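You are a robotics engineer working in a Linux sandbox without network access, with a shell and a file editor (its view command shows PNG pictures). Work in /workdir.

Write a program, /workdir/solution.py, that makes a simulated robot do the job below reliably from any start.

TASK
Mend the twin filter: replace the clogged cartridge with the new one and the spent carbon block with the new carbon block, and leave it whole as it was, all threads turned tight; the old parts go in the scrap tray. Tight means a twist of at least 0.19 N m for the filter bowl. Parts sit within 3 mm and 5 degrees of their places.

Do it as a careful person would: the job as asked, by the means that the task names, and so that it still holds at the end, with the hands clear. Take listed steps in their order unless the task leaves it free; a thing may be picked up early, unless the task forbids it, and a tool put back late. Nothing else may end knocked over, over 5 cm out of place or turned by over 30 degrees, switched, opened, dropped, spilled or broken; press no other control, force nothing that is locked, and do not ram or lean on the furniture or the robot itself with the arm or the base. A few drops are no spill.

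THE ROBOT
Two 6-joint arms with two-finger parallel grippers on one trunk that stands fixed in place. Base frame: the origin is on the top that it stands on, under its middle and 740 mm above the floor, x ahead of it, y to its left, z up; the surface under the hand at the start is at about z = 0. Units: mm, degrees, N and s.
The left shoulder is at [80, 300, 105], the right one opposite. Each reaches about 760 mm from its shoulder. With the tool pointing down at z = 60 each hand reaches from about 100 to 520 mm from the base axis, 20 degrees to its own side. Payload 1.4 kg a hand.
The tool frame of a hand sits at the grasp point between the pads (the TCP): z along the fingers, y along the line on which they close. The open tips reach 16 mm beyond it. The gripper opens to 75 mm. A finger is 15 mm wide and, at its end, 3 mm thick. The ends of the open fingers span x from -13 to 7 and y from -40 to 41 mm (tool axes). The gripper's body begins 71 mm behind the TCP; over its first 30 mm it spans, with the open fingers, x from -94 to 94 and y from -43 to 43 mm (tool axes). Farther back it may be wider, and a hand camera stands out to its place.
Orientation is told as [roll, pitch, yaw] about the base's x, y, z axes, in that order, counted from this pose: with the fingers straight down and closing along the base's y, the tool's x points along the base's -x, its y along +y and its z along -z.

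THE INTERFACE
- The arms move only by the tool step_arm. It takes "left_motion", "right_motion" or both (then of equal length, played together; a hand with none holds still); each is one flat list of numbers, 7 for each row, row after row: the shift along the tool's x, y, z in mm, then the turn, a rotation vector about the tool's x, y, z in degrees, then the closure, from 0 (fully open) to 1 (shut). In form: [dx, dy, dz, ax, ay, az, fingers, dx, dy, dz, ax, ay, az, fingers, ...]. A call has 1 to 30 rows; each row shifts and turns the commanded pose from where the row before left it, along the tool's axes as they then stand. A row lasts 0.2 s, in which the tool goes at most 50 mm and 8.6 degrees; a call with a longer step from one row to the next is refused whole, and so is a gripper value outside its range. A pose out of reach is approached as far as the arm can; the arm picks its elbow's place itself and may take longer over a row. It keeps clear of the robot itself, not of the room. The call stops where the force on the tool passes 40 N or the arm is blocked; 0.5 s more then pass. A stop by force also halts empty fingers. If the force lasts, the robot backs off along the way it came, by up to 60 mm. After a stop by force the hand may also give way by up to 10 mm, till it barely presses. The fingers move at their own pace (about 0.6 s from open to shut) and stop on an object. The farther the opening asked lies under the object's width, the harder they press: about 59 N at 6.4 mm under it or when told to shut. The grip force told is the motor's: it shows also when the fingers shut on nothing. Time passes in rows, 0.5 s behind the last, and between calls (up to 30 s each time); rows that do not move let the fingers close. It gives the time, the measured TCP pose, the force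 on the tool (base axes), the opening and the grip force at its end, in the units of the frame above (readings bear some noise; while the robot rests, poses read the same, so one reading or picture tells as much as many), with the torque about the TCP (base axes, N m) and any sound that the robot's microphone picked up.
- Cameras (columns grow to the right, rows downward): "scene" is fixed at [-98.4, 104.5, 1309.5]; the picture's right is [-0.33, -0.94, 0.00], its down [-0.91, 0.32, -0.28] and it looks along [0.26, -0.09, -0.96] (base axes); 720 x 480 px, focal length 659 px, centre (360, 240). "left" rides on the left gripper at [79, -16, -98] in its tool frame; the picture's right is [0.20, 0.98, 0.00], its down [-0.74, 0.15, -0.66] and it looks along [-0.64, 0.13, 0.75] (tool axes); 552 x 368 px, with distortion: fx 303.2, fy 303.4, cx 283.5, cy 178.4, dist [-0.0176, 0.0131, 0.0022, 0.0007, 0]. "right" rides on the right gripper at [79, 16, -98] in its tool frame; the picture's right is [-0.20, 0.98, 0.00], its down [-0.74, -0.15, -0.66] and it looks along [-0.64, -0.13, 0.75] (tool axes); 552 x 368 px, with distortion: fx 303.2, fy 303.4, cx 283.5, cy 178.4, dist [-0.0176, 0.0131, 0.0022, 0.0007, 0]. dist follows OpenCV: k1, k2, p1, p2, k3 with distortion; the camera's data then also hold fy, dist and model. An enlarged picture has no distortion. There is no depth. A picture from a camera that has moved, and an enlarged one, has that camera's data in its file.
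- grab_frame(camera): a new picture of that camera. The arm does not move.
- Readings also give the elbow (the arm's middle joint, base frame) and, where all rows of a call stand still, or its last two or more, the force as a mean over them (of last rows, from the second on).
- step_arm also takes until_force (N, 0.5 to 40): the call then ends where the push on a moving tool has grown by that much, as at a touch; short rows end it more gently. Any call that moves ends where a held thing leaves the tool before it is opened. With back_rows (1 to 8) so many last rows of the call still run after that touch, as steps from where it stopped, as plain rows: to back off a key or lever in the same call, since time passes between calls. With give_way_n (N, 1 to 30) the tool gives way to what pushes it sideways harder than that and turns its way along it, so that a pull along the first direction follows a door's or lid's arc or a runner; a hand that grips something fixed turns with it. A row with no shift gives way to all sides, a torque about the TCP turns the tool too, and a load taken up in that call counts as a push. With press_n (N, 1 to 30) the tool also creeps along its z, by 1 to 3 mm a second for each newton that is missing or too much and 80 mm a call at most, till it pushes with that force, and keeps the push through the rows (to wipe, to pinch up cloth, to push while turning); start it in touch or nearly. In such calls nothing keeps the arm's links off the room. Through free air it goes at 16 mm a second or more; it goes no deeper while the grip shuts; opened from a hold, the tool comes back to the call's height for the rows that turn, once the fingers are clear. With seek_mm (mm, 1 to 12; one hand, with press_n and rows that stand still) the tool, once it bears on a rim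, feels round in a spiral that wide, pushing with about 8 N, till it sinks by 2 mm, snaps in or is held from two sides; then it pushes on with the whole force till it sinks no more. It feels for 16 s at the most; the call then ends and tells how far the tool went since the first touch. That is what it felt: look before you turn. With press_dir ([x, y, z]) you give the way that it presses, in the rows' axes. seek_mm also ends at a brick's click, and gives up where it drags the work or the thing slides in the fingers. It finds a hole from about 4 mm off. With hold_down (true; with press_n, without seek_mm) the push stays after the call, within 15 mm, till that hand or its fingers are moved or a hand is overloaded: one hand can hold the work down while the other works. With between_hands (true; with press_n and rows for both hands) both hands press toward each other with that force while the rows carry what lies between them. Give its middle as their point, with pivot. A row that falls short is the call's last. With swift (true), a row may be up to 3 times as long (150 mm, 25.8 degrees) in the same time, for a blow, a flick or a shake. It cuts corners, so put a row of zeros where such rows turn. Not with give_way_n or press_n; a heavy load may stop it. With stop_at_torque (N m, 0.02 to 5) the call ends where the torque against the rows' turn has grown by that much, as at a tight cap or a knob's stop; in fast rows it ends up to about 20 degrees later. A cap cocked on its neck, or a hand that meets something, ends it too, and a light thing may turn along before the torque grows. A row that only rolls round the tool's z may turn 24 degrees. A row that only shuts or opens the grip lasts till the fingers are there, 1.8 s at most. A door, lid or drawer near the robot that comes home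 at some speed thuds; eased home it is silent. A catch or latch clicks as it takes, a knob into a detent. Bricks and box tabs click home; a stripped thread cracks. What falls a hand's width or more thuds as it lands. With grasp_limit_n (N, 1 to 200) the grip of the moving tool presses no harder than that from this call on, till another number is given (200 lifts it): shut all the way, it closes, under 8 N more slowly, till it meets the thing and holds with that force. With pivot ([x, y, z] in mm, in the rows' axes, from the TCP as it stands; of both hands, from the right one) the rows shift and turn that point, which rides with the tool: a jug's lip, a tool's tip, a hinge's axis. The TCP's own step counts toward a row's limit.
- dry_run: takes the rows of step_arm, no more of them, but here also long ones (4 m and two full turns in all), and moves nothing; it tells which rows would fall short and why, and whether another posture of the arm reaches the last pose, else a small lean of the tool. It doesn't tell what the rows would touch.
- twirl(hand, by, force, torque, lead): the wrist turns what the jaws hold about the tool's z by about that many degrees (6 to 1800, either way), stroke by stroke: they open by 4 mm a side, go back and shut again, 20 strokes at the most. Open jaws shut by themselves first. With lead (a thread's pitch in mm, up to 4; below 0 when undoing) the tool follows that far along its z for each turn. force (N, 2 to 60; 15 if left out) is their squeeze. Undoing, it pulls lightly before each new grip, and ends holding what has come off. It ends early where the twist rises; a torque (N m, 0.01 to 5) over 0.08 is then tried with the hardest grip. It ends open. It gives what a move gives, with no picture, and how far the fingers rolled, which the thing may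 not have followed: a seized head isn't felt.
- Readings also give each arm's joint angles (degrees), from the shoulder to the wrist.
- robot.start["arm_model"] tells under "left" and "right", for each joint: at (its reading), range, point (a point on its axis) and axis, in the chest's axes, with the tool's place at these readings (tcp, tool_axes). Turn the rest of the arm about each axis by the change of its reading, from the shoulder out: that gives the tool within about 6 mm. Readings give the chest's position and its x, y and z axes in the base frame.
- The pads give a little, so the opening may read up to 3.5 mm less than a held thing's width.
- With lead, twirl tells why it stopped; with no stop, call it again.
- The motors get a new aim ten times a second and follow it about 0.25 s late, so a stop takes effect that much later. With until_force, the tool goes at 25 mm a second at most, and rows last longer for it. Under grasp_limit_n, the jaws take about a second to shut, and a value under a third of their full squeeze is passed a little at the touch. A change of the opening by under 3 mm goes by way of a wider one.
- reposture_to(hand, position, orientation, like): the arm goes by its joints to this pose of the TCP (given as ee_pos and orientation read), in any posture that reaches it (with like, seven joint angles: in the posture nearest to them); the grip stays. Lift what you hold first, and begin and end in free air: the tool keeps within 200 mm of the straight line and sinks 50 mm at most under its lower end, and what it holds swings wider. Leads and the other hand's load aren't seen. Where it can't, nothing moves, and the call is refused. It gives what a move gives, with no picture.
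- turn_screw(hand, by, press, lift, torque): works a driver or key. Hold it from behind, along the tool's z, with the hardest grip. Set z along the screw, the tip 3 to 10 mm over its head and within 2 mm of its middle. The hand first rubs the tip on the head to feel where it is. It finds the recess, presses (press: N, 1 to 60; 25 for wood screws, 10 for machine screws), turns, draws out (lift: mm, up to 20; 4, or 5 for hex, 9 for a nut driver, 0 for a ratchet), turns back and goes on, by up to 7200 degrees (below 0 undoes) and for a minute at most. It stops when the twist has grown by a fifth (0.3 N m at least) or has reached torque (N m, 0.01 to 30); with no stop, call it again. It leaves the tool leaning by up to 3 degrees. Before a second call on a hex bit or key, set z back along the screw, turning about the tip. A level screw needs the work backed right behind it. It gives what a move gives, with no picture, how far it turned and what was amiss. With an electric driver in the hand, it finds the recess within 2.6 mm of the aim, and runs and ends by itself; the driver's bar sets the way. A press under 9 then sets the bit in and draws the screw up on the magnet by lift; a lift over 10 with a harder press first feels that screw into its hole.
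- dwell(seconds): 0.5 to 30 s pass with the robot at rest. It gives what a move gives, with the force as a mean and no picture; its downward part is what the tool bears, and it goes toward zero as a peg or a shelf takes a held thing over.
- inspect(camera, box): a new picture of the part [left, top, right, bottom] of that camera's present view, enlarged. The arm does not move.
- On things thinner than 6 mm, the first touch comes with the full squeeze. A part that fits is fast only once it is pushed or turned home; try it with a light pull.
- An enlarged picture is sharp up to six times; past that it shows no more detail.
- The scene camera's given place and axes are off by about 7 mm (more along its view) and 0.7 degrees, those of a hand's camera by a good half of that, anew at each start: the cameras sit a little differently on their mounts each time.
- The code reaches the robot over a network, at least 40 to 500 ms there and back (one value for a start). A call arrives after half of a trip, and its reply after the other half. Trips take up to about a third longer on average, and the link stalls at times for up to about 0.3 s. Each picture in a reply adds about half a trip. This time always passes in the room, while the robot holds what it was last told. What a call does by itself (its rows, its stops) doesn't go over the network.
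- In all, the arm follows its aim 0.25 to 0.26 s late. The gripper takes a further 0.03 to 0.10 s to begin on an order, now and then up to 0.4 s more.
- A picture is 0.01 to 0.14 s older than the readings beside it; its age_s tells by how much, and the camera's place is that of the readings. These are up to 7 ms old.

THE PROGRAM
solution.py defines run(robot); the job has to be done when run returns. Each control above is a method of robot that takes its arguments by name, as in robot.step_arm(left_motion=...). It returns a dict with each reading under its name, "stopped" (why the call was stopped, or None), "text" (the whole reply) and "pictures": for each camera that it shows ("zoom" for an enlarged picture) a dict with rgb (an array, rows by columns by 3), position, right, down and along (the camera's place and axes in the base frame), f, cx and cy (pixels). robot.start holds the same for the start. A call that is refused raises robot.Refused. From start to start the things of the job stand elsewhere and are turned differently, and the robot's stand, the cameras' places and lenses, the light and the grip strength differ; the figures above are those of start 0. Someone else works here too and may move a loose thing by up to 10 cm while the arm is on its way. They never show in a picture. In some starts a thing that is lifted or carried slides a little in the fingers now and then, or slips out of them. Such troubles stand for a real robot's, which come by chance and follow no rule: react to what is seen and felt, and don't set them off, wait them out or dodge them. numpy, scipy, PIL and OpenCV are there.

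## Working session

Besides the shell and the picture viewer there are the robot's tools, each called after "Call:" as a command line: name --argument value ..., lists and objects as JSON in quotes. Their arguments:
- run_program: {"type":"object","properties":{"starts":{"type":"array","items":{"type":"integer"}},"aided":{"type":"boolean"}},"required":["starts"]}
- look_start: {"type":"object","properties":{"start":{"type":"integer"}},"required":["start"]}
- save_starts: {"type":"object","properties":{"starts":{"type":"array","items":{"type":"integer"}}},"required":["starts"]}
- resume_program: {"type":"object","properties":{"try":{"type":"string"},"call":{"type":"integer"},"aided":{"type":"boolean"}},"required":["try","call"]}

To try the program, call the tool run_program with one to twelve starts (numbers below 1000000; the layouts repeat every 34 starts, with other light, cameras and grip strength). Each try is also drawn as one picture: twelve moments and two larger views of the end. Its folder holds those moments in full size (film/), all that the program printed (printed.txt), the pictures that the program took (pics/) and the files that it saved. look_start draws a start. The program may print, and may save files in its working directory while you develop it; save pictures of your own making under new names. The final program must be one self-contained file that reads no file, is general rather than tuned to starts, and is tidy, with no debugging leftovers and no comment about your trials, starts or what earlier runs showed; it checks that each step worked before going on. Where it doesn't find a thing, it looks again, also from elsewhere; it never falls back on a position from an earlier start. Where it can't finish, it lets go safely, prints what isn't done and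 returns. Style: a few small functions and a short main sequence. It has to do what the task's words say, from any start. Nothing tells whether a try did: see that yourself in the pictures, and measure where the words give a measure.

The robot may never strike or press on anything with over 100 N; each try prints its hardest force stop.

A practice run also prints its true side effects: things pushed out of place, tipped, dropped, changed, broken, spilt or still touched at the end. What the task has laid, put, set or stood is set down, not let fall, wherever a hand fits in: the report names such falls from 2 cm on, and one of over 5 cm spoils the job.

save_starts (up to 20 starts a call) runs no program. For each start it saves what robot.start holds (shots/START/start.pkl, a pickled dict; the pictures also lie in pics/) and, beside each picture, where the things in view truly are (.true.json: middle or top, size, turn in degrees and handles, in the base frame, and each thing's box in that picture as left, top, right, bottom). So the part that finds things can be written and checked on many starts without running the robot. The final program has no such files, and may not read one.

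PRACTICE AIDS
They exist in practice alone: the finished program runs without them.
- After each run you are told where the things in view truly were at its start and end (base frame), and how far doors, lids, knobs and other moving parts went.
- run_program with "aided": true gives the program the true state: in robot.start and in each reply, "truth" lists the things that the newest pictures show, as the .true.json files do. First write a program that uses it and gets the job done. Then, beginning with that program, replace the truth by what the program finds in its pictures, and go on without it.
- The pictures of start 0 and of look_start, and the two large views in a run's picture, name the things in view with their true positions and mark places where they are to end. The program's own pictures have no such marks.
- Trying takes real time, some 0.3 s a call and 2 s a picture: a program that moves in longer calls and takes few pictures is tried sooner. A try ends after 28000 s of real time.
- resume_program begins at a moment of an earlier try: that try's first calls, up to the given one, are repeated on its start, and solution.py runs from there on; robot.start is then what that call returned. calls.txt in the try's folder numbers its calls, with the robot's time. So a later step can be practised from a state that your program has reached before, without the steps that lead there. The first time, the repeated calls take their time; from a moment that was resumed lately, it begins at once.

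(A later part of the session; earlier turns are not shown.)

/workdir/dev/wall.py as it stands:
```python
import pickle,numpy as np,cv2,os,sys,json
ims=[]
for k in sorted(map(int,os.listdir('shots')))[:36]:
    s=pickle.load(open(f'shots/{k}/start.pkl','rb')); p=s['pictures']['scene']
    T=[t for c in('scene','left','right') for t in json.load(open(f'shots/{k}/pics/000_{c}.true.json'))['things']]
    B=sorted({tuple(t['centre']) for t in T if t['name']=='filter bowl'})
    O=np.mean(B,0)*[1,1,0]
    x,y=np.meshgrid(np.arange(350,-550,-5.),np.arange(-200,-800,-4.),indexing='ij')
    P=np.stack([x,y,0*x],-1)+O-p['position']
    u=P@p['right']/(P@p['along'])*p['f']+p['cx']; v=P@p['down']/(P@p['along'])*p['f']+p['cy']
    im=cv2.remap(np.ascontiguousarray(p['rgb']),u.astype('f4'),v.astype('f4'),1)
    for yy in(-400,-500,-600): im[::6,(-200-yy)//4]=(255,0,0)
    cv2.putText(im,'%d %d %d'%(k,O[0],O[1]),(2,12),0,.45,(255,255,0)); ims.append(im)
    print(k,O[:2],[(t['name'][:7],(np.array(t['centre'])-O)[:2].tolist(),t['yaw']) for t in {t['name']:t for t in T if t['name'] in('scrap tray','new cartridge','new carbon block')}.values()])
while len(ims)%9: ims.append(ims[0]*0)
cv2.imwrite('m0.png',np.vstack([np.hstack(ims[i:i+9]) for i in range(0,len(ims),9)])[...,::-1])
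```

```bash
cd /workdir; cat src/e_task.py
```

```text
# ---------------------------------------------------------------- the bench and what is on it

SWEEPS = {"left": [(-12, 59), (12, 59), (35, 59)], "right": [(5, 90), (-5, 59), (20, 59), (44, 59)]}
CLOSE_LOOKS = [(235, (82, 72, 70)), (205, (82, 90, 45)), (195, (70, 90, 0)), (205, (82, 90, -50)), (230, (82, 108, -70))]


class Thing:
    def __init__(self, name, kind, pose=None):
        self.name, self.kind, self.pose = name, kind, pose

    def stands_at(self, point):
        return self.pose is not None and np.linalg.norm((self.pose.p - point)[:2]) < 15

    def on_filter(self):
        return self.stands_at(SEDIMENT) or self.stands_at(CARBON)


class Bench:
    """The two arms and what they know of the things on the table."""

    def __init__(self, robot):
        self.left, self.right = self.arms = Arm(robot, "left"), Arm(robot, "right")
        self.bowls = [Thing("sediment bowl", BOWL, upright(SEDIMENT)), Thing("carbon bowl", BOWL, upright(CARBON))]
        self.old = [Thing("clogged cartridge", OLD_CARTRIDGE, upright(SEDIMENT)), Thing("spent carbon block", BLOCK, upright(CARBON))]
        self.new = [Thing("new cartridge", NEW_CARTRIDGE), Thing("new carbon block", BLOCK)]
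        self.tray = Thing("scrap tray", TRAY)
        self.parts = self.bowls + self.old + self.new
        self.views = []

    def sweep(self, arm, turn=0):
        """Pictures straight down from a row of places."""
        arm.rise()
        views = []
        for heading, wrist in SWEEPS[arm.name]:
            arm.swing(np.array([heading + turn, abs(turn) - 23, 99 - abs(turn), 82, wrist, 105.0]), 48)
            views.append(arm.look())
        return views

    def calibrate(self, arm, hint):
        """Find the filter, unless the other arm's stand gives a hint; then look at it from several sides."""
        shape = BASE_SHAPE + [piece for socket in (CARBON, SEDIMENT) for piece in placed(BOWL.shape, upright(socket))]
        shape += placed([TOP_CAP], upright(SEDIMENT))

        def learn_filter(view):
            return arm.learn(view, shape, lambda state: relative(view.camera(state), ORIGIN), view.free, 0.4)

        for turn in (0, 12, -12):
            arm.forget()
            views = self.sweep(arm, turn)
            for view in views:
                arm.learn_mount(view)
            if hint is None:
                score, pose = TableMap(views, ORIGIN).matches(FILTER_PATTERN, range(0, 360, 4), count=1)[0]
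                note("filter", score, pose.p, rotvec(pose.R))  # DEV
            arm.given_stand = hint or relative(pose, ORIGIN)
            good = 0
            for height, wrist in CLOSE_LOOKS:
                arm.swing(arm.aim(40 * Z, height, wrist), 48)
                views.append(arm.look())
                good += learn_filter(views[-1])
                arm.learn_mount(views[-1])
            good += sum(learn_filter(view) for view in views[:-len(CLOSE_LOOKS)])
            if good > 3:
                note(arm.name, "errors", arm.errors(None))  # DEV
                self.views += views
                return
        raise Trouble(f"the {arm.name} camera did not make out the filter")

    def in_sight(self, view, thing, pose):
        """The part of a view in which no other known part hides the thing."""
        eye, free = view.camera(), view.free
        for other in self.parts:
            if other is not thing and other.pose is not None:
                if thing not in self.parts or np.linalg.norm((other.pose.p - eye.p)[:2]) < np.linalg.norm((pose.p - eye.p)[:2]):
                    free = free * (1 - grown(view.cover(other.kind.shape, relative(eye, other.pose)), 3))
        return free

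    def fit(self, view, thing, pose, slack):
        """Fit a standing thing that is within about slack mm of a pose."""
        eye = view.camera()
        spread = np.diag([slack, slack, 1.5, 0.3, 0.3, slack / 2 if thing is self.tray else 0.01])
        fit = view.align(thing.kind.shape, relative(eye, pose), spread, self.in_sight(view, thing, pose))
        note("fit", thing.name, fit.share, fit.count, compose(eye, fit.pose).p - pose.p, view=view)  # DEV
        return fit._replace(pose=compose(eye, fit.pose))

    def confirm(self, view, thing, slack):
        """Check in a close view that a thing stands where it should, and note its exact place."""
        fit = self.fit(view, thing, thing.pose, slack)
        if fit.share < 0.4 or fit.count < 30:
            raise Lost(f"the {thing.name} is not in its place")
        self.put(thing, fit.pose)

    def put(self, thing, pose):
        """Note a thing's new pose; what lies in the tray moves with it."""
        if thing is not self.tray:
            thing.pose = upright(pose.p)
            return
        was, yaw = thing.pose or pose, rotvec(pose.R)[2]
        thing.pose = upright(pose.p, yaw + 180 * round((rotvec(was.R)[2] - yaw) / 180))
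        for part in self.old:
            if part.pose is not None and not part.on_filter():
                part.pose = upright(compose(thing.pose, relative(was, part.pose)).p)

    def spot(self, thing):
        """Look for a thing in the present views."""
        table = TableMap(self.views, self.right.stand())
        x, y = table.points[..., 0], table.points[..., 1]
        allowed = border(50, 100, 10, 9999)(x, y) & np.all([np.hypot(*(table.GRID[..., :2] - post[:2]).T).T > post[2] + 10 for post in ROBOT_FEET], axis=0)
        if thing is not self.tray and self.tray.pose is not None:
            local = (table.points - self.tray.pose.p) @ self.tray.pose.R
            allowed &= border(85, 65, 5, 9999)(local[..., 0], local[..., 1])
        for score, pose in table.matches(thing.kind.pattern, range(0, 180, 5) if thing is self.tray else (0,), allowed):
            note("spot", thing.name, score, pose.p)  # DEV
            if score < 0.35:
                break
            shown = [(view.free * view.cover(thing.kind.shape, relative(view.camera(), pose))).sum() for view in self.views]
            fits = [self.fit(self.views[i], thing, pose, 5) for i in np.argsort(shown)[-3:] if shown[i] > 400]
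            fits = [fit for fit in fits if fit.share > 0.5 and fit.count > 18]
            if fits:
                self.put(thing, max(fits, key=lambda fit: fit.share ** 2 * fit.count).pose)
                return True
        return False

    def find(self, things, fresh=False):
        """Find things on the table, looking again and from elsewhere as long as one is missing."""
        for thing in things:
            if thing is not self.tray:
                thing.pose = None
        for turn in ([] if fresh else [None]) + [0, 14, -14]:
            if turn is not None:
                self.views = []
                for arm in self.arms if turn else [self.right]:
                    self.views += self.sweep(arm, turn)
                    arm.retire()
            things = [thing for thing in things if not self.spot(thing)]
            if not things:
                return
        raise Trouble("not found: " + ", ".join(thing.name for thing in things))

    def clearance(self, arm, pose, thing, point):
        """How near the hand comes to what stands about while it handles a thing at a point."""
        opening = opening_for(thing)
        posts = [(*part.pose.p[:2], part.kind.radius, part.pose.p[2] + part.kind.height) for part in self.parts
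                 if part.pose is not None and part is not thing and not part.stands_at(point)]
        posts += SPOUT + [(*compose(arm.stand(), upright([x, y, 0])).p[:2], r + 8, top) for x, y, r, top in ROBOT_FEET]
        posts = np.array(posts)
        skin = [[x, side * (opening / 2 + thick), z, 0] for side in (-1, 1) for z, front, back, thick in FINGER + [[2, 6, -18, 4.5], [-28, 7, -38, 12]]
                for x in np.linspace(back, front, 4)]
        balls = np.array(skin + [[*(arm.mount().p + [6, 0, -7]), 20], [30, 0, -110, 15], [-44, 0, -115, 45], [-44, 0, -170, 45]])
        points = balls[:, :3] @ pose.R.T + pose.p
        aside = np.linalg.norm(points[:, None, :2] - posts[:, :2], axis=2) - posts[:, 2]
        gaps = np.column_stack([np.maximum(aside, points[:, 2:] - posts[:, 3]), points[:, 1] - WALL_Y - 8])
        return (gaps - balls[:, 3:]).min()

    def parking_place(self, arm, socket):
        """Bare table near a socket, well clear of the loose parts."""
        table = TableMap(self.views, arm.stand())
        room = np.minimum(table.bare_room(), 75)
        for part in self.parts:
            if part.pose is not None:
                room = np.minimum(room, np.linalg.norm((table.points - part.pose.p)[..., :2], axis=2) - 45)
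        reach = np.linalg.norm(table.GRID[..., :2] - arm.chain.points[0, :2], axis=2)
        merit = room - 0.05 * np.linalg.norm(table.points - socket, axis=2) - 0.5 * np.maximum(abs(reach - 300) - 70, 0)
        best = np.unravel_index(merit.argmax(), merit.shape)
        note("parking", table.points[best], room[best], reach[best])  # DEV
        if room[best] < 40:
            raise Trouble("no room to set a bowl down")
        return table.points[best] * [1, 1, 0]


# ---------------------------------------------------------------- picking and placing

def grip_on(thing, lean):
    """The tool's pose in the frame of an upright thing that lies in the middle of the pads."""
    axes = tool_axes(0, -lean, 0)
    return Pose((thing.kind.height - 27) * Z + 6 * axes[:, 0], axes)


def hold(point, yaw, grip):
    """The tool's pose when it holds an upright thing at a point."""
    return compose(upright(point, yaw), grip)


def yaw_of(pose, near=0):
    return near + (np.degrees(np.arctan2(-pose.R[0, 1], pose.R[1, 1])) - near + 180) % 360 - 180


def opening_for(thing):
    return OPEN if thing.kind is BOWL else 62


def lift_for(thing, point):
    """How far a thing at this point goes straight up to come clear."""
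    return 37 if point[2] < 20 else 104 if thing.kind is BOWL else 34


def stand_off(pose):
    """Where the hand looks from before it closes in."""
    return shifted(pose, 55 * Z - 25 * unit(pose.R[:, 2] * [1, 1, 0]))


def best_yaw(bench, arm, thing, grip, point):
    """The merit and yaw of the best way to hold a thing at a point; merit is -inf where there is none."""
    best = (-np.inf, 0)
    for turn in (0, 15, -15, 30, -30, 50, -50, 70, -70, 90, -90):
        pose = hold(point, arm.heading(point) + turn, grip)
        poses = [pose, stand_off(pose), shifted(pose, lift_for(thing, point) * Z)]
        merit = min([18] + [bench.clearance(arm, p, thing, point) for p in poses]) - abs(turn) / 15
        if merit > best[0] and all(arm.solve(p) is not None for p in poses) and arm.above(pose) is not None:
            best = (merit, arm.heading(point) + turn)
    return best


def plan_grip(bench, arms, thing, target):
    """The arm, grip and yaw with which a thing can be taken up and brought to the target."""
    plans = []
    for arm in arms:
        for lean in (8, 14, 18, 22, 26, 30, 35):
            grip = grip_on(thing, lean)
            (here, yaw), (there, _) = (best_yaw(bench, arm, thing, grip, point) for point in (thing.pose.p, target))
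            stretch = max(arm.reach(thing.pose.p), arm.reach(target)) / 50
            plans.append((min(here, there) - abs(lean - 14) / 4 - stretch, min(here, there), arm, grip, yaw))
    merit, room, arm, grip, yaw = max(plans, key=lambda plan: plan[0])
    note("plan", thing.name, arm.name, room, rotvec(grip.R @ tool_axes(0, 0, 0).T)[1], yaw - arm.heading(thing.pose.p))  # DEV
    if room < -10:
        raise Trouble(f"there is no clear way to move the {thing.name}")
    return arm, grip, yaw


def close_in(bench, arm, thing, grip, yaw):
    """Bring the open fingers round a thing; a loose one is looked at before and after."""
    for other in bench.arms:
        if other is not arm:
            other.retire()
    arm.opening = opening_for(thing)
    arm.travel(stand_off(hold(thing.pose.p, yaw, grip)))
    if not thing.on_filter():
        bench.confirm(arm.look(), thing, 5)
    if arm.slide(hold(thing.pose.p, yaw, grip), until_force=12):
        arm.slide(stand_off(arm.tool()))
        raise Lost(f"the fingers met something on their way to the {thing.name}")
    if not thing.on_filter():
        bench.confirm(arm.look(), thing, 3)
    arm.settle(hold(thing.pose.p, yaw, grip))


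def squeeze(arm, thing, force=200):
    arm.set_fingers(0, force)
    note("squeeze", arm.read("finger_gap"), arm.read("grasp_force"), arm.read("force"))  # DEV
    if abs(arm.read("finger_gap") - 2 * thing.kind.radius + 3) > 7:
        arm.set_fingers(opening_for(thing))
        raise Lost(f"the fingers missed the {thing.name}")


def note_grip(arm, pose):
    """Note how the tool holds the load that has this pose; parts are round, so their own turn is left out."""
    grip = relative(pose, arm.tool())
    arm.grip = compose(upright(ORIGIN.p, -yaw_of(grip)), grip)


def take_up(arm, thing):
    """Lift what the fingers have shut on."""
    tool, point = arm.tool(), thing.pose.p
    middle = point + (tool.p - point)[2] * Z
    note_grip(arm, upright(point + tool.R[:, 1] * ((tool.p - middle) @ tool.R[:, 1])))
    arm.load, thing.pose = thing, None
    if arm.slide(shifted(tool, lift_for(thing, point) * Z), lead=True):
        raise Trouble(f"the {thing.name} does not come up")


def measure_grip(arm, view):
    """See how the load sits in the fingers; it may have slid."""
    held, fits = relative(arm.grip, ORIGIN), []
    for slack in ([1, 0.5, 1, 0.5, 0.5, 0.01], [3, 0.5, 5, 0.5, 5, 0.01]):
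        guess, spread = linearised(lambda x: relative(arm.mount(), compose(moved(ORIGIN, x * slack), held)), np.zeros(6))
        fits.append(view.align(arm.load.kind.shape, guess, spread, view.inside))
        note("held", arm.load.name, fits[-1].share, fits[-1].count, step_between(guess, fits[-1].pose), view=view)  # DEV
    fit = fits[int(fits[1].count > 1.2 * fits[0].count)]
    if fit.count > 40:
        note_grip(arm, compose(view.camera(), fit.pose))


def hover(bench, arm, point):
    """Hold the load just over a point; returns its yaw there and the view."""
    merit, yaw = best_yaw(bench, arm, arm.load, arm.grip, point)
    if merit == -np.inf:
        raise Trouble(f"the {arm.load.name} can't be brought to its place")
    pose = hold(point + lift_for(arm.load, point) * Z, yaw, arm.grip)
    if np.linalg.norm((arm.load_pose().p - point)[:2]) < 15:
        arm.slide(pose)
    else:
        arm.travel(pose)
    view = arm.look()
    measure_grip(arm, view)
    return yaw, view


def lower(arm, point, yaw, stages):
    """Let the load down until it bears, setting it right at some heights; returns how far over the point it rests."""
    for height in stages:
        pose = hold(point + height * Z, yaw, arm.grip)
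        if arm.slide(pose, lead=True, until_force=10):
            break
        arm.settle(pose)
        note("stage", height, arm.load_pose().p - point, arm=arm)  # DEV
    for force in (7, 12):
        arm.slide(hold(point - 4 * Z, yaw, arm.grip), 5, lead=True, until_force=force)
        note("lowered", arm.load_pose().p - point, arm.read("force"), arm=arm)  # DEV
        if arm.load_pose().p[2] < point[2] + 3.5:
            break
    return arm.load_pose().p[2] - point[2]


def release(arm):
    thing, arm.load = arm.load, None
    thing.pose = upright(arm.load_pose().p)
    arm.set_fingers(opening_for(thing))
    return thing


def let_go(bench, arm):
    """Leave the load standing, and check that it does."""
    thing = release(arm)
    arm.arrived(arm.slide(stand_off(arm.tool())))
    view = arm.look()
    if thing not in bench.old:
        bench.confirm(view, thing, 3)
    else: bench.fit(view, thing, thing.pose, 3)  # DEV


def set_down(bench, arm, where):
    """Stand the load on the table or in the tray; where() tells the place."""
    for _ in range(3):
        yaw, view = hover(bench, arm, where())
        try:
            if arm.load in bench.old:
                bench.confirm(view, bench.tray, 5)
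            if lower(arm, where(), yaw, [20]) < 8:
                break
            arm.slide(shifted(arm.tool(), 25 * Z))
        except Lost:
            if arm.load is None: raise
        bench.find([bench.tray] + [part for part in bench.new if part.pose and not part.on_filter()], fresh=True)
    else:
        raise Trouble(f"the {arm.load.name} could not be set down")
    let_go(bench, arm)


def insert(bench, arm, socket):
    """Put the held cartridge or block onto the spigot of a socket."""
    neck = Thing("socket", Kind(placed(BASE_SHAPE, upright(-socket)) + NECK_SHAPE, None, 29, 9))
    for _ in range(4):
        yaw, view = hover(bench, arm, socket)
        fit = bench.fit(view, neck, upright(socket), 2)
        point = fit.pose.p if fit.share > 0.5 and fit.count > 30 else socket
        height = lower(arm, point, yaw, [26])
        if height > 5:
            arm.send([np.zeros(6)] * 2, press_n=10, seek_mm=6, press_dir=list(-arm.tool().R[2]))
            height = arm.load_pose().p[2] - point[2]
            note("sought", arm.load_pose().p - point, arm.reply["text"][-300:], arm=arm)  # DEV
        if height < 5:
            return let_go(bench, arm)
    raise Trouble(f"the {arm.load.name} does not go onto its socket")


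def carry(bench, arms, thing, target, deliver):
    """Take a thing up unless it is in hand, and deliver it; if it gets lost, find it and begin again."""
    for _ in range(5):
        arm = next((arm for arm in bench.arms if arm.load is thing), None)
        try:
            if arm is None:
                arm, grip, yaw = plan_grip(bench, arms, thing, target)
                close_in(bench, arm, thing, grip, yaw)
                squeeze(arm, thing)
                take_up(arm, thing)
            return deliver(arm)
        except Lost as lost:
            note("LOST", lost)  # DEV
            arm.load, arm.opening = None, OPEN
            arm.retire()
            if not thing.on_filter():
                bench.find([thing], fresh=True)
    raise Trouble(f"the {thing.name} could not be carried")


# ---------------------------------------------------------------- the threads

def stroke_range(bench, arm, bowl, grip):
    """The yaws between which the hand can turn round a bowl."""
    point, ends = bowl.pose.p, []
    for sense in (-1, 1):
        end = arm.heading(point)
        for yaw in arm.heading(point) + sense * np.arange(5, 101, 5):
            pose = hold(point, yaw, grip)
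            if arm.solve(pose) is None or bench.clearance(arm, pose, bowl, point) < 2:
                break
            end = yaw
        ends.append(end)
    note("strokes", np.array(ends) - arm.heading(point))  # DEV
    return ends


def revolve(arm, point, grip, yaw, pitch=0.0, **options):
    """Turn the hand to a yaw, along a screw line round the upright through a point; returns how far it got and any stop."""
    start = yaw_of(arm.tool(), arm.heading(point))
    turn = yaw - start
    stop = arm.trace(lambda t: arm.solve(hold(point + t * turn / 360 * pitch * Z, start + t * turn, grip), margin=-5), **options)
    turned = yaw_of(arm.tool(), arm.heading(point)) - start
    note("revolved", turned, step_between(arm.command, arm.read_pose())[:3], arm.read("force"), arm.read("ft_torque"), arm=arm)  # DEV
    return turned, stop


def regrip(arm, bowl, point, grip, yaw, force):
    arm.arrived(revolve(arm, point, grip, yaw)[1])
    squeeze(arm, bowl, force)


def unscrew(bench, arm, bowl, grip, lift_yaw):
    """Undo a bowl stroke by stroke until a light pull brings it up."""
    low, high = stroke_range(bench, arm, bowl, grip)
    close_in(bench, arm, bowl, grip, lift_yaw)
    point, loose = bowl.pose.p, bowl.pose.p * [1, 1, 0] + (SEDIMENT[2] + THREAD_DEPTH) * Z
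    for _ in range(20):
        regrip(arm, bowl, point, grip, low, 200)
        turned, stop = revolve(arm, point + 1.5 * Z, grip, high, THREAD_PITCH, stop_at_torque=1.0)
        point = np.minimum(point + turned / 360 * THREAD_PITCH * Z, loose)
        if point[2] > loose[2] - 1 or stop:
            arm.slide(hold(point + 14 * Z, yaw_of(arm.tool()), grip), 4, until_force=10)
            note("pull", arm.tool().p[2] - grip.p[2] - point[2], arm.read("force"), arm=arm)  # DEV
            if arm.tool().p[2] - grip.p[2] > point[2] + 10:
                arm.load, arm.grip, bowl.pose = bowl, grip, None
                revolve(arm, point + 14 * Z, grip, lift_yaw)
                arm.slide(hold(point + lift_for(bowl, point) * Z, lift_yaw, grip))
                return
        arm.set_fingers(OPEN)
    raise Trouble(f"the {bowl.name} does not come off")


def put_over(bench, arm, socket):
    """Let the held bowl down over its cartridge until it rests on the thread."""
    loose = socket + THREAD_DEPTH * Z
    for shift in (0 * X, 0 * X, 2.5 * X, -2.5 * X, 2.5 * Y, -2.5 * Y):
        yaw, _ = hover(bench, arm, loose)
        if lower(arm, loose + shift, yaw, [92, 72]) < 6:
            release(arm).pose = upright(loose)
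            return
    raise Trouble(f"the {arm.load.name} does not go over its cartridge")


def bears_twist(arm):
    """Lean on the thread little by little; does it take well over the twist that counts as tight?"""
    for _ in range(6):
        arm.send([np.append(np.zeros(3), -1.5 * arm.tool().R[2])])
        note("twist", arm.read("ft_torque"), yaw_of(arm.tool()), arm=arm)  # DEV
        if arm.read("ft_torque")[2] > 2.5 * TIGHT:
            return True
    return False


def screw_on(bench, arm, bowl, socket, grip):
    """Turn a bowl that rests on its thread until it is tight; False if it binds before it is down."""
    low, high = stroke_range(bench, arm, bowl, grip)
    point = bowl.pose.p
    for _ in range(16):
        regrip(arm, bowl, point, grip, high, 35)
        speed = 8 if point[2] > socket[2] + 2 else 4
        turned, stop = revolve(arm, point - Z, grip, low, THREAD_PITCH, turn=speed, stop_at_torque=0.4)
        point = np.maximum(point + turned / 360 * THREAD_PITCH * Z, socket)
        tight = stop and bears_twist(arm)
        arm.set_fingers(OPEN)
        if tight:
            bowl.pose = upright(point)
            arm.arrived(arm.slide(stand_off(arm.tool())))
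            bench.fit(arm.look(), bowl, upright(socket), 1)  # DEV
            return point[2] < socket[2] + 1.5
    raise Trouble(f"the {bowl.name} does not get tight")


# ---------------------------------------------------------------- the job

def tray_place(bench):
    """The end of the tray that is free, the far one first."""
    ends = [compose(bench.tray.pose, upright([side * 40, 0, 0])).p * [1, 1, 0] + 4 * Z for side in (-1, 1)]
    taken = [part.pose.p for part in bench.old if part.pose is not None]
    return max(ends, key=lambda end: bench.right.reach(end) / 100 + min([80] + [np.linalg.norm(end - p) for p in taken]))


def renew(bench, socket, bowl, old, new):
    arm = min(bench.arms, key=lambda arm: arm.reach(socket))
    park = bench.parking_place(arm, socket)
    arm, grip, yaw = plan_grip(bench, [arm], bowl, park)
    unscrew(bench, arm, bowl, grip, yaw)
    carry(bench, [arm], bowl, park, lambda arm: set_down(bench, arm, lambda: bench.parking_place(arm, socket)))
    carry(bench, [bench.right], old, tray_place(bench), lambda arm: set_down(bench, arm, lambda: tray_place(bench)))
    carry(bench, bench.arms, new, socket, lambda arm: insert(bench, arm, socket))
    for _ in range(3):
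        carry(bench, [arm], bowl, socket, lambda arm: put_over(bench, arm, socket))
        if screw_on(bench, arm, bowl, socket, grip):
            return
        unscrew(bench, arm, bowl, grip, yaw)
    raise Trouble(f"the {bowl.name} binds on its thread")


def run(robot):
    bench = Bench(robot)
    try:
        for arm in bench.arms:
            arm.slide(Pose(arm.tool().p + [-70, 0, 90], tool_axes(0, -22, 0)), 40)
        for arm in bench.arms:
            bench.calibrate(arm, bench.left.stand() if arm is bench.right else None)
            arm.retire()
        bench.find([bench.tray] + bench.new)
        for job in zip((SEDIMENT, CARBON), bench.bowls, bench.old, bench.new):
            renew(bench, *job)
    except (Trouble, robot.Refused) as trouble:
        print("Not done:", trouble)
    for arm in bench.arms:
        arm.retire()
```

```bash
cd /workdir; cat dev/hook.py dev/replay.py dev/resume_head.py dev/ed.py dev/mont.py dev/pic.py; ls runs/017_start4 | head -30; ls runs/017_start4/film
```

```text
import pickle, time, traceback
np.set_printoptions(precision=1, suppress=True, linewidth=220)
VERBOSE = False
_S = dict(out=open('notes.txt', 'w'), n=0, robot=None, O=None, truth={})
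def _draw(v):
    uv, n, sh, merit, miss = v.debug[:5]
    im = v.rgb.copy(); im[v.free < .5] //= 2
    for q, m, e in zip(uv + n * (sh - miss)[:, None], merit, miss):
        cv2.circle(im, tuple((np.clip(q, -999, 999) * 16).astype(int)), 14, (0, 255, 0) if m > .3 and abs(e) < 1.2 else (255, 0, 0) if m > .3 else (255, 255, 0), -1, cv2.LINE_AA, 4)
    return im
def _fmt(a):
    if isinstance(a, (float, np.floating)): return '%.2f' % a
    return str(a).replace('array', '').replace('np.float64', '')
def note(*a, view=None, arm=None):
    if _S.get('mute'): return
    r = _S['robot']; s = '%4d %5.0f ' % (len(r.log), r.t) + ' '.join(_fmt(x) for x in a)
    if view is not None:
        _S['n'] += 1; s += ' #%d' % _S['n']; cv2.imwrite('v%03d.jpg' % _S['n'], _draw(view)[..., ::-1])
    if arm is not None and r.truth and _S['O'] is not None:
        t = arm.tool().p
        for x in r.truth:
            if 'centre' in x and x['name'].split()[-1] in ('bowl', 'cartridge', 'block'):
                c = np.array(x['centre']) - _S['O']
                if np.linalg.norm((c - t)[:2]) < 25: s += ' |%s %d,%d,%d y%d t%d' % (x['name'][0] + x['name'].split()[-1][:2], *(c - [0, 0, x['size'][2] / 2]), x['yaw'], x['tilt'])
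    print(s, file=_S['out'], flush=True)
    if a[0] in ('LOST', 'SOUND', 'REACH', 'sought') or _S.get('loud'): print(s[:230], flush=True)
class Rec:
    def __init__(s, robot): s.r = robot; s.start = robot.start; s.log = []; s.t = 0; s.truth = None; s.Refused = robot.Refused
    def __getattr__(s, name):
        def f(**k):
            r = getattr(s.r, name)(**k); s.log.append((name, k, r)); s.t = r.get('time_s', s.t); s.truth = r.get('truth')
            if 'out of reach' in r['text']: note('REACH')
            if r.get('sound') or 'sound' in r['text']: note('SOUND', [l for l in r['text'].split('\n') if 'sound' in l])
            return r
        return f
_run = run
def run(robot):
    r = _S['robot'] = Rec(robot)
    b = [t['centre'] for t in robot.start.get('truth', []) if t['name'] == 'filter bowl']
    if len(b) == 2: _S['O'] = np.mean(b, 0) * [1, 1, 0]
    for t in robot.start.get('truth', []):
        if 'centre' in t and _S['O'] is not None and t['name'][:3] in ('new', 'scr'): print('TRUE', t['name'], np.array(t['centre']) - _S['O'], t['yaw'], file=_S['out'])
    t0 = time.process_time()
    try: _run(r)
    except Exception: traceback.print_exc(file=__import__('sys').stdout)
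    print('END cpu %.0f' % (time.process_time() - t0))
    if type(robot).__name__ != 'Replay': pickle.dump((robot.start, r.log), open('log.pkl', 'wb'))
"""replay.py RUN_DIR [own]: replays a logged try with that try's own solution.py (or the present one)."""
import pickle,sys,os,io,contextlib
class Done(BaseException): pass
class Replay:
    class Refused(Exception): pass
    def __init__(s,start,log,hook=None): s.start=start; s.log=log; s.i=0; s.hook=hook
    def __getattr__(s,name):
        def f(**k):
            if s.i>=len(s.log): raise Done
            n,kk,r=s.log[s.i]
            if n!=name: print('DIVERGED at',s.i+1,n,name); raise Done
            s.i+=1
            if s.hook: s.hook(s.i,n,kk,r)
            return r
        return f
def replay(d,src=None,hook=None,quiet=True,patch=None):
    start,log=pickle.load(open(d+'/log.pkl','rb'))
    os.makedirs('/tmp/rp',exist_ok=True); cwd=os.getcwd(); src=os.path.abspath(src or d+'/solution.py'); os.chdir('/tmp/rp')
    G={'__name__':'sol'}; exec(compile(open(src or d+'/solution.py').read(),'sol','exec'),G)
    init=G['Bench'].__init__
    def i2(self,robot): G['BENCH']=self; init(self,robot)
    G['Bench'].__init__=i2
    if patch: patch(G)
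    G['_S']['loud']=not quiet
    out=sys.stdout
    def h(*a):
        with contextlib.redirect_stdout(out): hook(G,*a)
    try:
        with contextlib.redirect_stdout(io.StringIO() if quiet else out): G['run'](Replay(start,log,h if hook else None))
    except Done: pass
    os.chdir(cwd); return G,start,log
if __name__=='__main__': replay(sys.argv[1],'/workdir/solution.py' if len(sys.argv)>2 else None,quiet=False)


class Resumed:
    def __init__(s, robot, d, n):
        s.r = robot; s.start, s.log = pickle.load(open('/workdir/runs/%s/log.pkl' % d, 'rb')); s.n = n; s.i = 0; s.Refused = robot.Refused
    def __getattr__(s, name):
        def f(**k):
            s.i += 1
            if s.i <= s.n:
                assert s.log[s.i - 1][0] == name, ('diverged', s.i)
                _S['mute'] = s.i < s.n
                return s.log[s.i - 1][2]
            return getattr(s.r, name)(**k)
        return f
def sub(f,a,b):
    f='/workdir/'+f; s=open(f).read(); assert s.count(a)==1,(f,a,s.count(a)); open(f,'w').write(s.replace(a,b))
def cut(f,a,b,new):
    f='/workdir/'+f; s=open(f).read(); i=s.index(a); j=s.index(b,i) if b else len(s); open(f,'w').write(s[:i]+new+s[j:])
A,B,C,D,E=['src/%s.py'%n for n in('a_geom','b_shapes','c_vision','d_arm','e_task')]
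import sys
from PIL import Image, ImageDraw
out,cols,sc=sys.argv[1],int(sys.argv[2]),float(sys.argv[3]); fs=sys.argv[4:]
ims=[Image.open(f).convert('RGB') for f in fs]
w=int(max(i.width for i in ims)*sc);h=int(max(i.height for i in ims)*sc)
M=Image.new('RGB',(w*cols,h*((len(ims)+cols-1)//cols)))
for k,(i,f) in enumerate(zip(ims,fs)):
    s=min(w/i.width,h/i.height); i=i.resize((int(i.width*s),int(i.height*s)),Image.LANCZOS)
    ImageDraw.Draw(i).text((3,3),f.split('/')[-1][:-4],fill=(255,255,0))
    M.paste(i,((k%cols)*w,(k//cols)*h))
M.save(out)
import pickle,sys,cv2,numpy as np
# pic.py out run:call:x0,y0,x1,y1 ...
ims=[];L={}
for a in sys.argv[3:]:
    d,c,*box=a.split(':')
    if d not in L: L[d]=pickle.load(open(f'runs/{d}/log.pkl','rb'))[1]
    im=list(L[d][int(c)-1][2]['pictures'].values())[0]['rgb']
    if box: x0,y0,x1,y1=map(int,box[0].split(',')); im=im[y0:y1,x0:x1]
    im=(255*(im/255.)**.7).astype('u1'); H=int(sys.argv[2]); ims.append(cv2.resize(im,(im.shape[1]*H//im.shape[0],H),interpolation=cv2.INTER_CUBIC))
cv2.imwrite(sys.argv[1],np.hstack(ims)[...,::-1])
calls.txt
film
film.png
log.pkl
notes.txt
pics
printed.txt
solution.py
v001.jpg
v002.jpg
v003.jpg
v004.jpg
v005.jpg
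v006.jpg
v007.jpg
v008.jpg
v009.jpg
v010.jpg
v011.jpg
v012.jpg
v013.jpg
v014.jpg
v015.jpg
v016.jpg
v017.jpg
v018.jpg
v019.jpg
v020.jpg
v021.jpg
v022.jpg
00_0s.png
01_19s.png
02_39s.png
03_49s.png
04_66s.png
05_87s.png
06_109s.png
07_130s.png
08_154s.png
09_173s.png
10_204s.png
11_231s.png
```

```bash
cd /workdir; cut -c1-230 runs/017_start4/notes.txt | grep -v ' learn ' | tail -70; cat runs/017_start4/printed.txt
```

```text
TRUE new cartridge [-116.   45.   46.] 174.0
TRUE new carbon block [-230. -127.   46.] -139.0
TRUE scrap tray [  58. -299.   15.] -83.0
  12    13 filter 0.38 [364.   4.   0.] [ 0.  0. -4.]
  27    29 left errors [ 0.3  0.   0.7  0.6  2.5  2.3  0.   3.3 10.1  3.7 -0.3 -0.4 -4.8  2.8  1.4  3.4 -0.4  0.  -0.1]
  56    61 right errors [ 0.1  0.3  0.7 -1.5  0.3 -1.2  0.  -4.6  0.7  0.2  0.3 -0.3  0.7 -3.3  0.8 -1.6  0.2  0.   0.2]
  57    66 spot scrap tray 0.84 [  54.7 -294.9    0. ]
  57    66 fit scrap tray 0.53 36.70 [  2.8 -11.3   0.8] #35
  57    66 fit scrap tray 0.56 41.52 [  6.7 -11.9   0.5] #36
  57    66 fit scrap tray 0.88 77.95 [ 2.1 -6.4 -0.5] #37
  57    66 spot new cartridge 0.97 [-116.8   45.3    0. ]
  57    66 fit new cartridge 0.73 45.10 [ 1.2 -0.1 -0.4] #38
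  57    66 fit new cartridge 0.80 75.50 [ 2.1  2.5 -0.1] #39
  57    66 fit new cartridge 0.85 76.22 [-0.   0.   0.1] #40
  57    66 spot new carbon block 0.77 [-229.  -122.5    0. ]
  57    66 fit new carbon block 0.96 22.07 [-1.1 -4.2  0. ] #41
  57    66 fit new carbon block 1.00 49.00 [-1.8 -3.2 -0.4] #42
  57    66 fit new carbon block 0.91 38.95 [-1.8 -5.8 -0. ] #43
  57    66 parking [-65.6 168.8   4.9] 75.00 255.91
  57    66 plan sediment bowl left 18.00 -14.00 0.00
  57    66 strokes [-100.  100.]
  64    79 revolved -99.89 [-0.6  1.  -0.2] [1.6, 0.3, 1.1] [0.02, 0.04, 0.06] |fbo 0,52,29 y-90 t0 |cca 0,52,28 y-90 t0
  65    81 squeeze 55.50 49.80 [0.7, 0.4, 1.0]
  66    87 revolved 199.43 [1.1 2.7 1. ] [0.8, 0.1, -1.6] [0.29, 0.66, -0.11] |fbo 0,52,30 y110 t0 |cca 0,52,28 y-90 t0
  68    94 revolved -199.71 [ 0.1  0.4 -0.8] [-2.9, 0.9, -0.4] [0.01, -0.02, 0.04] |fbo 0,52,30 y110 t0 |cca 0,52,28 y-90 t0
  69    96 squeeze 55.70 49.40 [-2.3, 1.2, -0.4]
  70   102 revolved 199.43 [0.6 2.2 0.4] [-2.1, 2.3, -1.1] [-0.25, -0.27, -0.01] |fbo 0,52,32 y-51 t0 |cca 0,52,28 y-90 t0
  72   108 revolved -199.70 [-1.4  1.7 -1.4] [1.3, -1.8, 0.5] [0.04, -0.02, 0.04] |fbo 0,52,32 y-51 t0 |cca 0,52,28 y-90 t0
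  73   110 squeeze 55.50 49.50 [-0.4, -1.2, 0.2]
  74   116 revolved 200.12 [-0.2  1.9 -0.1] [-0.7, 0.6, -1.5] [-0.39, -0.55, -0.03] |fbo 0,52,34 y149 t0 |cca 0,52,28 y-90 t0
  76   123 revolved -199.61 [-0.3  1.9 -2.2] [0.6, -1.5, -0.3] [-0.01, -0.01, 0.07] |fbo 0,52,34 y149 t0 |cca 0,52,28 y-90 t0
  77   124 squeeze 55.30 49.80 [0.2, 0.3, 0.7]
  78   130 revolved 199.51 [1.2 1.9 0.2] [-1.5, 2.5, -2.5] [-0.02, 0.03, -0.03] |fbo 1,52,35 y-12 t1 |cca 0,52,28 y-90 t0
  79   132 pull 13.35 [0.3, -0.1, -0.4] |fbo 3,51,47 y-12 t0 |cca 0,52,28 y-90 t0
  80   135 revolved -99.35 [0.4 0.6 1.9] [1.5, -2.1, -0.1] [0.05, 0.01, 0.04] |fbo 2,51,45 y-111 t1 |cca 0,52,28 y-90 t0
  81   137 parking [-65.6 168.8   4.9] 75.00 255.91
  86   142 held sediment bowl 0.73 137.12 [ 3.   0.  -1.5  0.  -0.4  0. ] #44
  86   142 held sediment bowl 0.73 137.35 [ 3.2  0.  -1.7 -0.  -0.3 -0. ] #45
  86   142 parking [-65.6 168.8   4.9] 75.00 255.91
  89   146 stage 20 [-0.3 -0.3 20.4] |fbo -66,168,21 y-100 t1
  90   147 lowered [ 0.9 -0.6  0.1] [1.1, -0.3, 2.6] |fbo -65,168,1 y-100 t1
  94   151 fit sediment bowl 0.88 119.36 [-0.1 -0.6 -0.3] #46
  94   151 plan clogged cartridge right 18.00 -18.00 0.00
 102   165 squeeze 40.30 50.20 [-0.3, -0.8, -0.1]
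 108   174 held clogged cartridge 0.61 57.74 [ 2.2 -0.   0.8  0.1 -0.6  0. ] #47
 108   174 held clogged cartridge 0.63 55.68 [ 5.1 -0.3 -4.8  0.3  3.   0.1] #48
 108   174 fit scrap tray 0.88 81.88 [ 1.5  1.3 -0.3] #49
 109   176 stage 20 [ 0.7  0.8 20.7] |cca 64,-340,25 y-144 t0
 110   177 lowered [ 0.4 -0.4 -0.1] [0.1, 0.8, 4.4] |cca 64,-339,4 y-144 t0
 114   181 fit clogged cartridge 0.97 70.66 [-0.5  0.1  0.3] #50
 114   181 plan new cartridge left 17.60 -14.00 0.00
 120   189 fit new cartridge 0.81 105.74 [ 1.6 -1.4 -0.2] #51
 123   194 fit new cartridge 0.70 133.57 [-1.1  0.6  0.3] #52
 127   198 squeeze 39.70 50.20 [0.2, 1.4, -0.6]
 133   205 held new cartridge 0.42 80.72 [-0.7  0.1  0.   0.  -0.4  0. ] #53
 133   205 held new cartridge 0.42 78.95 [-0.8 -0.   0.4 -0.  -0.6 -0. ] #54
 133   205 fit socket 0.72 86.06 [ 1.1  0.2 -0.7] #55
 134   206 stage 26 [-0.3  0.5 25.4] |nca 0,53,53 y-171 t1
 135   208 lowered [ 0.5 -0.2  0.4] [-1.0, 1.0, 3.7] |nca 1,52,28 y-171 t1
 139   212 fit new cartridge 0.50 68.00 [-1.2  0.4  0.5] #56
 139   212 plan sediment bowl left 18.00 -14.00 0.00
 144   217 fit sediment bowl 0.87 117.81 [0.6 0.4 0.3] #57
 147   222 fit sediment bowl 0.86 157.17 [-0.2  0.1 -0.2] #58
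 151   226 squeeze 55.30 49.90 [-0.5, -0.5, -0.1]
Not done: the sediment bowl can't be brought to its place
END cpu 7
```

```bash
cd /workdir; cut -c1-200 runs/017_start13/notes.txt | grep -v ' learn ' | grep -v revolved | grep -v squeeze | tail -90; cat runs/017_start13/printed.txt
```

```text
  57    74 fit scrap tray 0.88 43.00 [ 2.4 -0.7 -0.3] #35
  57    74 fit scrap tray 1.00 59.00 [ 1.8 -0.7  0.6] #36
  57    74 fit scrap tray 0.97 106.00 [ 0.9 -2.1  1.1] #37
  57    74 spot new cartridge 0.94 [-119.2   54.2    0. ]
  57    74 fit new cartridge 0.83 73.17 [ 0.5  5.4 -0.4] #38
  57    74 fit new cartridge 0.87 77.29 [-1.3  1.9  0.6] #39
  57    74 fit new cartridge 0.75 93.78 [ 1.   0.2 -0.5] #40
  57    74 spot new carbon block 0.76 [-136.7 -133.7    0. ]
  57    74 fit new carbon block 0.98 52.83 [-1.3 -0.1  0.1] #41
  57    74 fit new carbon block 0.77 36.98 [-1.  -0.2 -0.5] #42
  57    74 fit new carbon block 0.89 57.64 [-2.3 -0.5  0.1] #43
  57    74 parking [ 72.2 165.5   9.7] 75.00 287.12
  57    74 plan sediment bowl left 18.00 -14.00 0.00
  57    74 strokes [-100.  100.]
  77   141 pull 10.90 [0.0, 1.1, -1.4] |fbo 3,51,46 y-13 t0 |cca 0,52,28 y-90 t0
  79   146 parking [ 72.2 165.5   9.7] 75.00 287.12
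  84   152 held sediment bowl 0.70 137.35 [ 4.5  0.1  0.8  0.  -0.7  0. ] #44
  84   152 held sediment bowl 0.70 136.25 [ 4.6  0.1  0.7  0.  -0.6  0. ] #45
  84   152 parking [ 72.2 165.5   9.7] 75.00 287.12
  86   155 stage 20 [ 0.  -0.6 19.3] |fbo 73,165,20 y-85 t0
  87   157 lowered [-0.1 -0.1 -0. ] [-0.3, 0.6, 4.8] |fbo 73,164,1 y-85 t1
  91   161 fit sediment bowl 0.91 123.28 [ 0.5 -1.  -0.5] #46
  91   161 plan clogged cartridge right 18.00 -14.00 0.00
 104   184 held clogged cartridge 0.60 57.72 [ 1.2 -0.9 -0.6 -0.7 -0.3 -0.2] #47
 104   184 held clogged cartridge 0.58 51.99 [ 4.8 -1.2 -7.9 -0.2  3.4 -0. ] #48
 104   184 fit scrap tray 0.91 74.14 [0.2 1.4 0.6] #49
 105   186 stage 20 [-0.5  0.4 20.2] |cca 25,-319,23 y-142 t1
 106   188 lowered [-0.2 -0.7  1.4] [-1.0, -0.7, 4.2] |cca 26,-320,4 y-142 t1
 110   192 fit clogged cartridge 0.95 69.07 [-0.4  0.1  0.1] #50
 110   192 plan new cartridge left 16.02 -14.00 15.00
 116   202 fit new cartridge 0.79 104.66 [ 2.1 -0.2 -0.9] #51
 119   206 fit new cartridge 0.63 118.41 [-0.4  1.2  0.4] #52
 129   219 held new cartridge 0.40 79.55 [ 0.3  0.   0.3 -0.1 -0.5 -0. ] #53
 129   219 held new cartridge 0.30 54.84 [ 3.4  0.7 -6.8 -0.4  3.3 -0.1] #54
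 129   219 fit socket 0.56 59.92 [3.3 0.1 0.9] #55
 130   220 stage 26 [-0.3  0.2 25.1] |nca 2,51,54 y35 t1
 131   223 left stopped  the force on the tool changed by as much as was asked [0.3, -0.5, 1.1] [0.01, 0.01, -0.01]
 131   223 lowered [-3.   1.  -0.7] [0.3, -0.5, 1.1] |nca 1,52,28 y35 t1
 135   226 fit new cartridge 0.45 62.07 [ 0.2 -1.5 -0.5] #56
 135   226 plan sediment bowl left 18.00 -14.00 0.00
 140   233 fit sediment bowl 0.91 118.83 [ 0.4 -0.2  0.2] #57
 143   237 fit sediment bowl 0.83 150.69 [-1.  -0.3  0.1] #58
 151   247 held sediment bowl 0.59 119.35 [-0.3 -0.3  0.3 -0.2  0.2 -0.1] #59
 151   247 held sediment bowl 0.58 116.89 [-0.3 -0.3  0.3 -0.3  0.2 -0.1] #60
 153   250 stage 92 [-0.5 -0.3 91.2] |nca 0,52,28 y35 t0 |fbo 0,52,126 y-113 t0
 156   253 stage 72 [ 0.3 -0.2 72.3] |nca 0,52,28 y35 t0 |fbo 0,52,107 y-113 t1
 157   257 lowered [-0.2  0.7 -0.3] [-0.9, -0.3, 2.4] |nca 0,52,28 y35 t0 |fbo 0,52,35 y-113 t0
 158   258 strokes [-100.  100.]
 174   317 left stopped  the torque grew by the amount asked [-1.7, -0.3, -0.1] [0.05, -0.21, -0.05]
 175   318 twist [0.02, -0.2, 0.29] -61.89 |nca 0,52,28 y35 t0 |fbo 0,52,29 y-113 t0
 176   319 twist [0.06, 0.01, 0.36] -63.12 |nca 0,52,28 y35 t0 |fbo 0,52,29 y-114 t0
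 177   320 twist [0.1, -0.02, 0.61] -63.02 |nca 0,52,28 y35 t0 |fbo 0,52,29 y-114 t0
 181   324 fit sediment bowl 0.63 86.79 [-1.   0.2  0.9] #61
 181   324 parking [108.2 141.6  10.3] 75.00 327.93
 181   324 plan carbon bowl left 18.00 -14.00 0.00
 181   324 strokes [-100.  100.]
 203   391 pull 11.35 [-0.1, 0.2, -0.4] |fbo 1,-54,47 y-12 t0 |sbl 0,-52,28 y-90 t0
 205   396 parking [108.2 141.6  10.3] 75.00 327.93
 210   402 held carbon bowl 0.70 139.28 [ 1.   0.   1.   0.  -0.1  0. ] #62
 210   402 held carbon bowl 0.69 137.03 [1. 0. 1. 0. 0. 0.] #63
 210   402 parking [108.2 141.6  10.3] 75.00 327.93
 211   404 stage 20 [-0.2 -0.3 20. ] |fbo 109,140,20 y-73 t0
 212   406 left stopped  the force on the tool changed by as much as was asked [-0.2, 0.3, 0.0] [0.01, -0.01, -0.02]
 212   406 lowered [ 0.1 -0.7 -0.4] [-0.2, 0.3, 0.0] |fbo 110,140,0 y-73 t0
 216   410 fit carbon bowl 0.79 109.93 [ 1.3 -0.3  0.2] #64
 216   410 plan spent carbon block right 14.67 -14.00 50.00
 229   434 held spent carbon block 0.65 86.88 [ 1.4  0.1 -0.4  0.6 -0.   0.2] #65
 229   434 held spent carbon block 0.68 90.75 [ 1.2  0.2 -0.9  0.7  2.1  0.2] #66
 229   434 fit scrap tray 0.88 76.01 [0.8 3.8 0.7] #67
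 230   436 stage 20 [-0.7  0.7 20. ] |sbl -34,-370,22 y-147 t0
 231   438 right stopped  the force on the tool changed by as much as was asked [-0.3, -0.1, 1.7] [0.04, 0.04, 0.03]
 231   438 lowered [0.3 0.4 1.9] [-0.3, -0.1, 1.7] |sbl -33,-371,4 y-147 t0
 235   441 fit spent carbon block 0.68 63.76 [-0.6 -0.6 -0.6] #68
 235   441 plan new carbon block left 18.00 -14.00 0.00
 241   452 fit new carbon block 0.86 83.21 [ 2.  -1.2  0.3] #69
 244   457 fit new carbon block 0.88 126.97 [-1.   0.4  0.6] #70
 253   468 held new carbon block 0.62 90.38 [-0.6 -0.4 -0.1 -0.5  0.2 -0.1] #71
 253   468 held new carbon block 0.61 88.74 [-0.7 -0.4 -0.3 -0.5  0.9 -0.1] #72
 253   468 fit socket 0.85 69.62 [-0.3  1.5  2.2] #73
 256   471 stage 26 [ 0.3 -0.4 26.1] |nbl -1,-51,56 y-148 t0
 257   474 lowered [ 0.6 -1.7 -0.8] [0.5, -2.2, -0.1] |nbl -1,-52,29 y-148 t1
 261   478 fit new carbon block 0.75 74.50 [ 1.4 -2.2 -3. ] #74
 261   478 plan carbon bowl left 18.00 -14.00 0.00
 266   484 fit carbon bowl 0.09 12.45 [ 3.8 -3.8  0.5] #75
 266   484 LOST the carbon bowl is not in its place
 281   504 spot carbon bowl 0.50 [134.2 224.2   0. ]
 281   504 fit carbon bowl 0.94 33.05 [-2.2 -2.3 -0.6] #76
 281   504 plan carbon bowl left 18.00 -14.00 0.00
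 285   508 fit carbon bowl 0.91 118.72 [-1.1  1.1  0.3] #77
 288   513 fit carbon bowl 0.96 176.47 [-0.1  0.6  0.2] #78
  19    24 REACH
 266   484 LOST the carbon bowl is not in its place
Not done: the carbon bowl can't be brought to its place
END cpu 11
```

```bash
cd /workdir; cut -c1-200 runs/017_start22/notes.txt | grep -v ' learn ' | grep -v revolved | grep -v squeeze | (head -3; tail -14); cat runs/017_start22/printed.txt; python dev/wall.py | head -40
```

```text
TRUE new cartridge [-175.  -46.   46.] 70.0
TRUE new carbon block [  68. -212.   46.] -20.0
TRUE scrap tray [ -98. -170.   15.] 2.0
Not done: the right arm was stopped in row 4 (right hand): the arm was blocked (forearm on something outside); the commanded pose is now the measured one
END cpu 10
0 [310.  70.] [('new car', [-107.0, -181.0], 134.0), ('new car', [-120.0, -102.0], -96.0), ('scrap t', [-22.0, -333.0], -86.0)]
1 [260.  20.] [('new car', [132.0, -13.0], -159.0), ('new car', [-149.0, -175.0], -122.0), ('scrap t', [69.0, -264.0], 72.0)]
2 [260.  20.] [('new car', [-15.0, -142.0], 94.0), ('new car', [-179.0, -161.0], -154.0), ('scrap t', [19.0, -335.0], -77.0)]
3 [360. -30.] [('new car', [-104.0, -281.0], -139.0), ('new car', [-197.0, -210.0], 56.0), ('scrap t', [66.0, -263.0], -44.0)]
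4 [360.  20.] [('new car', [-116.0, 45.0], 174.0), ('new car', [-230.0, -127.0], -139.0), ('scrap t', [58.0, -299.0], -83.0)]
5 [310.  70.] [('new car', [-99.0, -99.0], -18.0), ('new car', [-68.0, -224.0], -11.0), ('scrap t', [77.0, -315.0], -97.0)]
6 [360.  70.] [('new car', [-114.0, -85.0], 90.0), ('new car', [-241.0, -232.0], 16.0), ('scrap t', [35.0, -325.0], -42.0)]
7 [260.  70.] [('new car', [84.0, -55.0], 143.0), ('new car', [-112.0, -106.0], -137.0), ('scrap t', [41.0, -218.0], 177.0)]
8 [310.  70.] [('new car', [130.0, -32.0], 155.0), ('scrap t', [82.0, -281.0], -88.0)]
9 [360.  70.] [('new car', [-115.0, 40.0], 141.0), ('new car', [-130.0, -51.0], -53.0), ('scrap t', [-8.0, -309.0], -93.0)]
10 [310.  70.] [('new car', [-95.0, -67.0], 155.0), ('scrap t', [76.0, -234.0], 71.0)]
11 [310.  70.] [('new car', [77.0, -43.0], -28.0), ('new car', [-201.0, -86.0], -113.0), ('scrap t', [10.0, -230.0], -117.0)]
12 [310.  20.] [('new car', [-149.0, -216.0], -142.0), ('new car', [-54.0, -293.0], -174.0), ('scrap t', [100.0, -236.0], -94.0)]
13 [260.  70.] [('new car', [-119.0, 56.0], 27.0), ('new car', [-137.0, -134.0], -173.0), ('scrap t', [-4.0, -346.0], 41.0)]
14 [260.  70.] [('new car', [55.0, -193.0], -169.0), ('new car', [-102.0, -187.0], 136.0), ('scrap t', [22.0, -333.0], -106.0)]
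16 [360. -30.] [('new car', [-175.0, -141.0], -28.0), ('new car', [-67.0, -182.0], -4.0), ('scrap t', [-4.0, -327.0], -70.0)]
17 [310.  70.] [('new car', [-165.0, -152.0], -91.0), ('new car', [-107.0, -52.0], -6.0), ('scrap t', [-23.0, -266.0], 170.0)]
18 [260.  20.] [('new car', [-77.0, -231.0], -41.0), ('new car', [105.0, 53.0], -114.0), ('scrap t', [105.0, -217.0], -86.0)]
19 [310.  70.] [('new car', [-118.0, 41.0], -158.0), ('new car', [-122.0, -178.0], -79.0), ('scrap t', [97.0, -308.0], -96.0)]
20 [360.  70.] [('new car', [-56.0, -366.0], 90.0), ('new car', [-44.0, -245.0], -9.0), ('scrap t', [107.0, -291.0], -92.0)]
21 [360.  70.] [('new car', [-156.0, -186.0], 58.0), ('new car', [-159.0, -266.0], -86.0), ('scrap t', [67.0, -304.0], -88.0)]
22 [260.  20.] [('new car', [-175.0, -46.0], 70.0), ('new car', [68.0, -212.0], -20.0), ('scrap t', [-98.0, -170.0], 2.0)]
23 [310.  70.] [('new car', [137.0, -14.0], -23.0), ('new car', [-130.0, -70.0], -156.0), ('scrap t', [78.0, -231.0], -97.0)]
24 [310.  70.] [('new car', [-192.0, -226.0], 81.0), ('new car', [-153.0, -54.0], -101.0), ('scrap t', [84.0, -253.0], -97.0)]
25 [310.  20.] [('new car', [-132.0, -35.0], -34.0), ('new car', [-198.0, -186.0], -18.0), ('scrap t', [17.0, -315.0], -89.0)]
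26 [310.  70.] [('new car', [-77.0, -96.0], -38.0), ('new car', [111.0, -53.0], -118.0), ('scrap t', [-7.0, -334.0], 1.0)]
27 [310.  70.] [('new car', [92.0, -153.0], -8.0), ('new car', [-128.0, -260.0], -41.0), ('scrap t', [88.0, -322.0], -99.0)]
28 [360.  20.] [('new car', [-222.0, -179.0], -25.0), ('new car', [-254.0, -98.0], -176.0), ('scrap t', [13.0, -217.0], -167.0)]
29 [360. -30.] [('new car', [-107.0, -299.0], -75.0), ('new car', [-132.0, -81.0], 33.0), ('scrap t', [68.0, -208.0], 166.0)]
30 [310.  70.] [('new car', [-160.0, -14.0], 53.0), ('new car', [-2.0, -154.0], 160.0), ('scrap t', [29.0, -288.0], -88.0)]
31 [310.  70.] [('new car', [-58.0, -411.0], -144.0), ('new car', [-208.0, -170.0], 111.0), ('scrap t', [43.0, -225.0], -90.0)]
32 [360.  70.] [('new car', [-109.0, -228.0], 116.0), ('scrap t', [62.0, -302.0], -73.0)]
33 [360.  20.] [('new car', [-201.0, -241.0], -34.0), ('new car', [-107.0, 3.0], -107.0), ('scrap t', [-27.0, -216.0], -88.0)]
```

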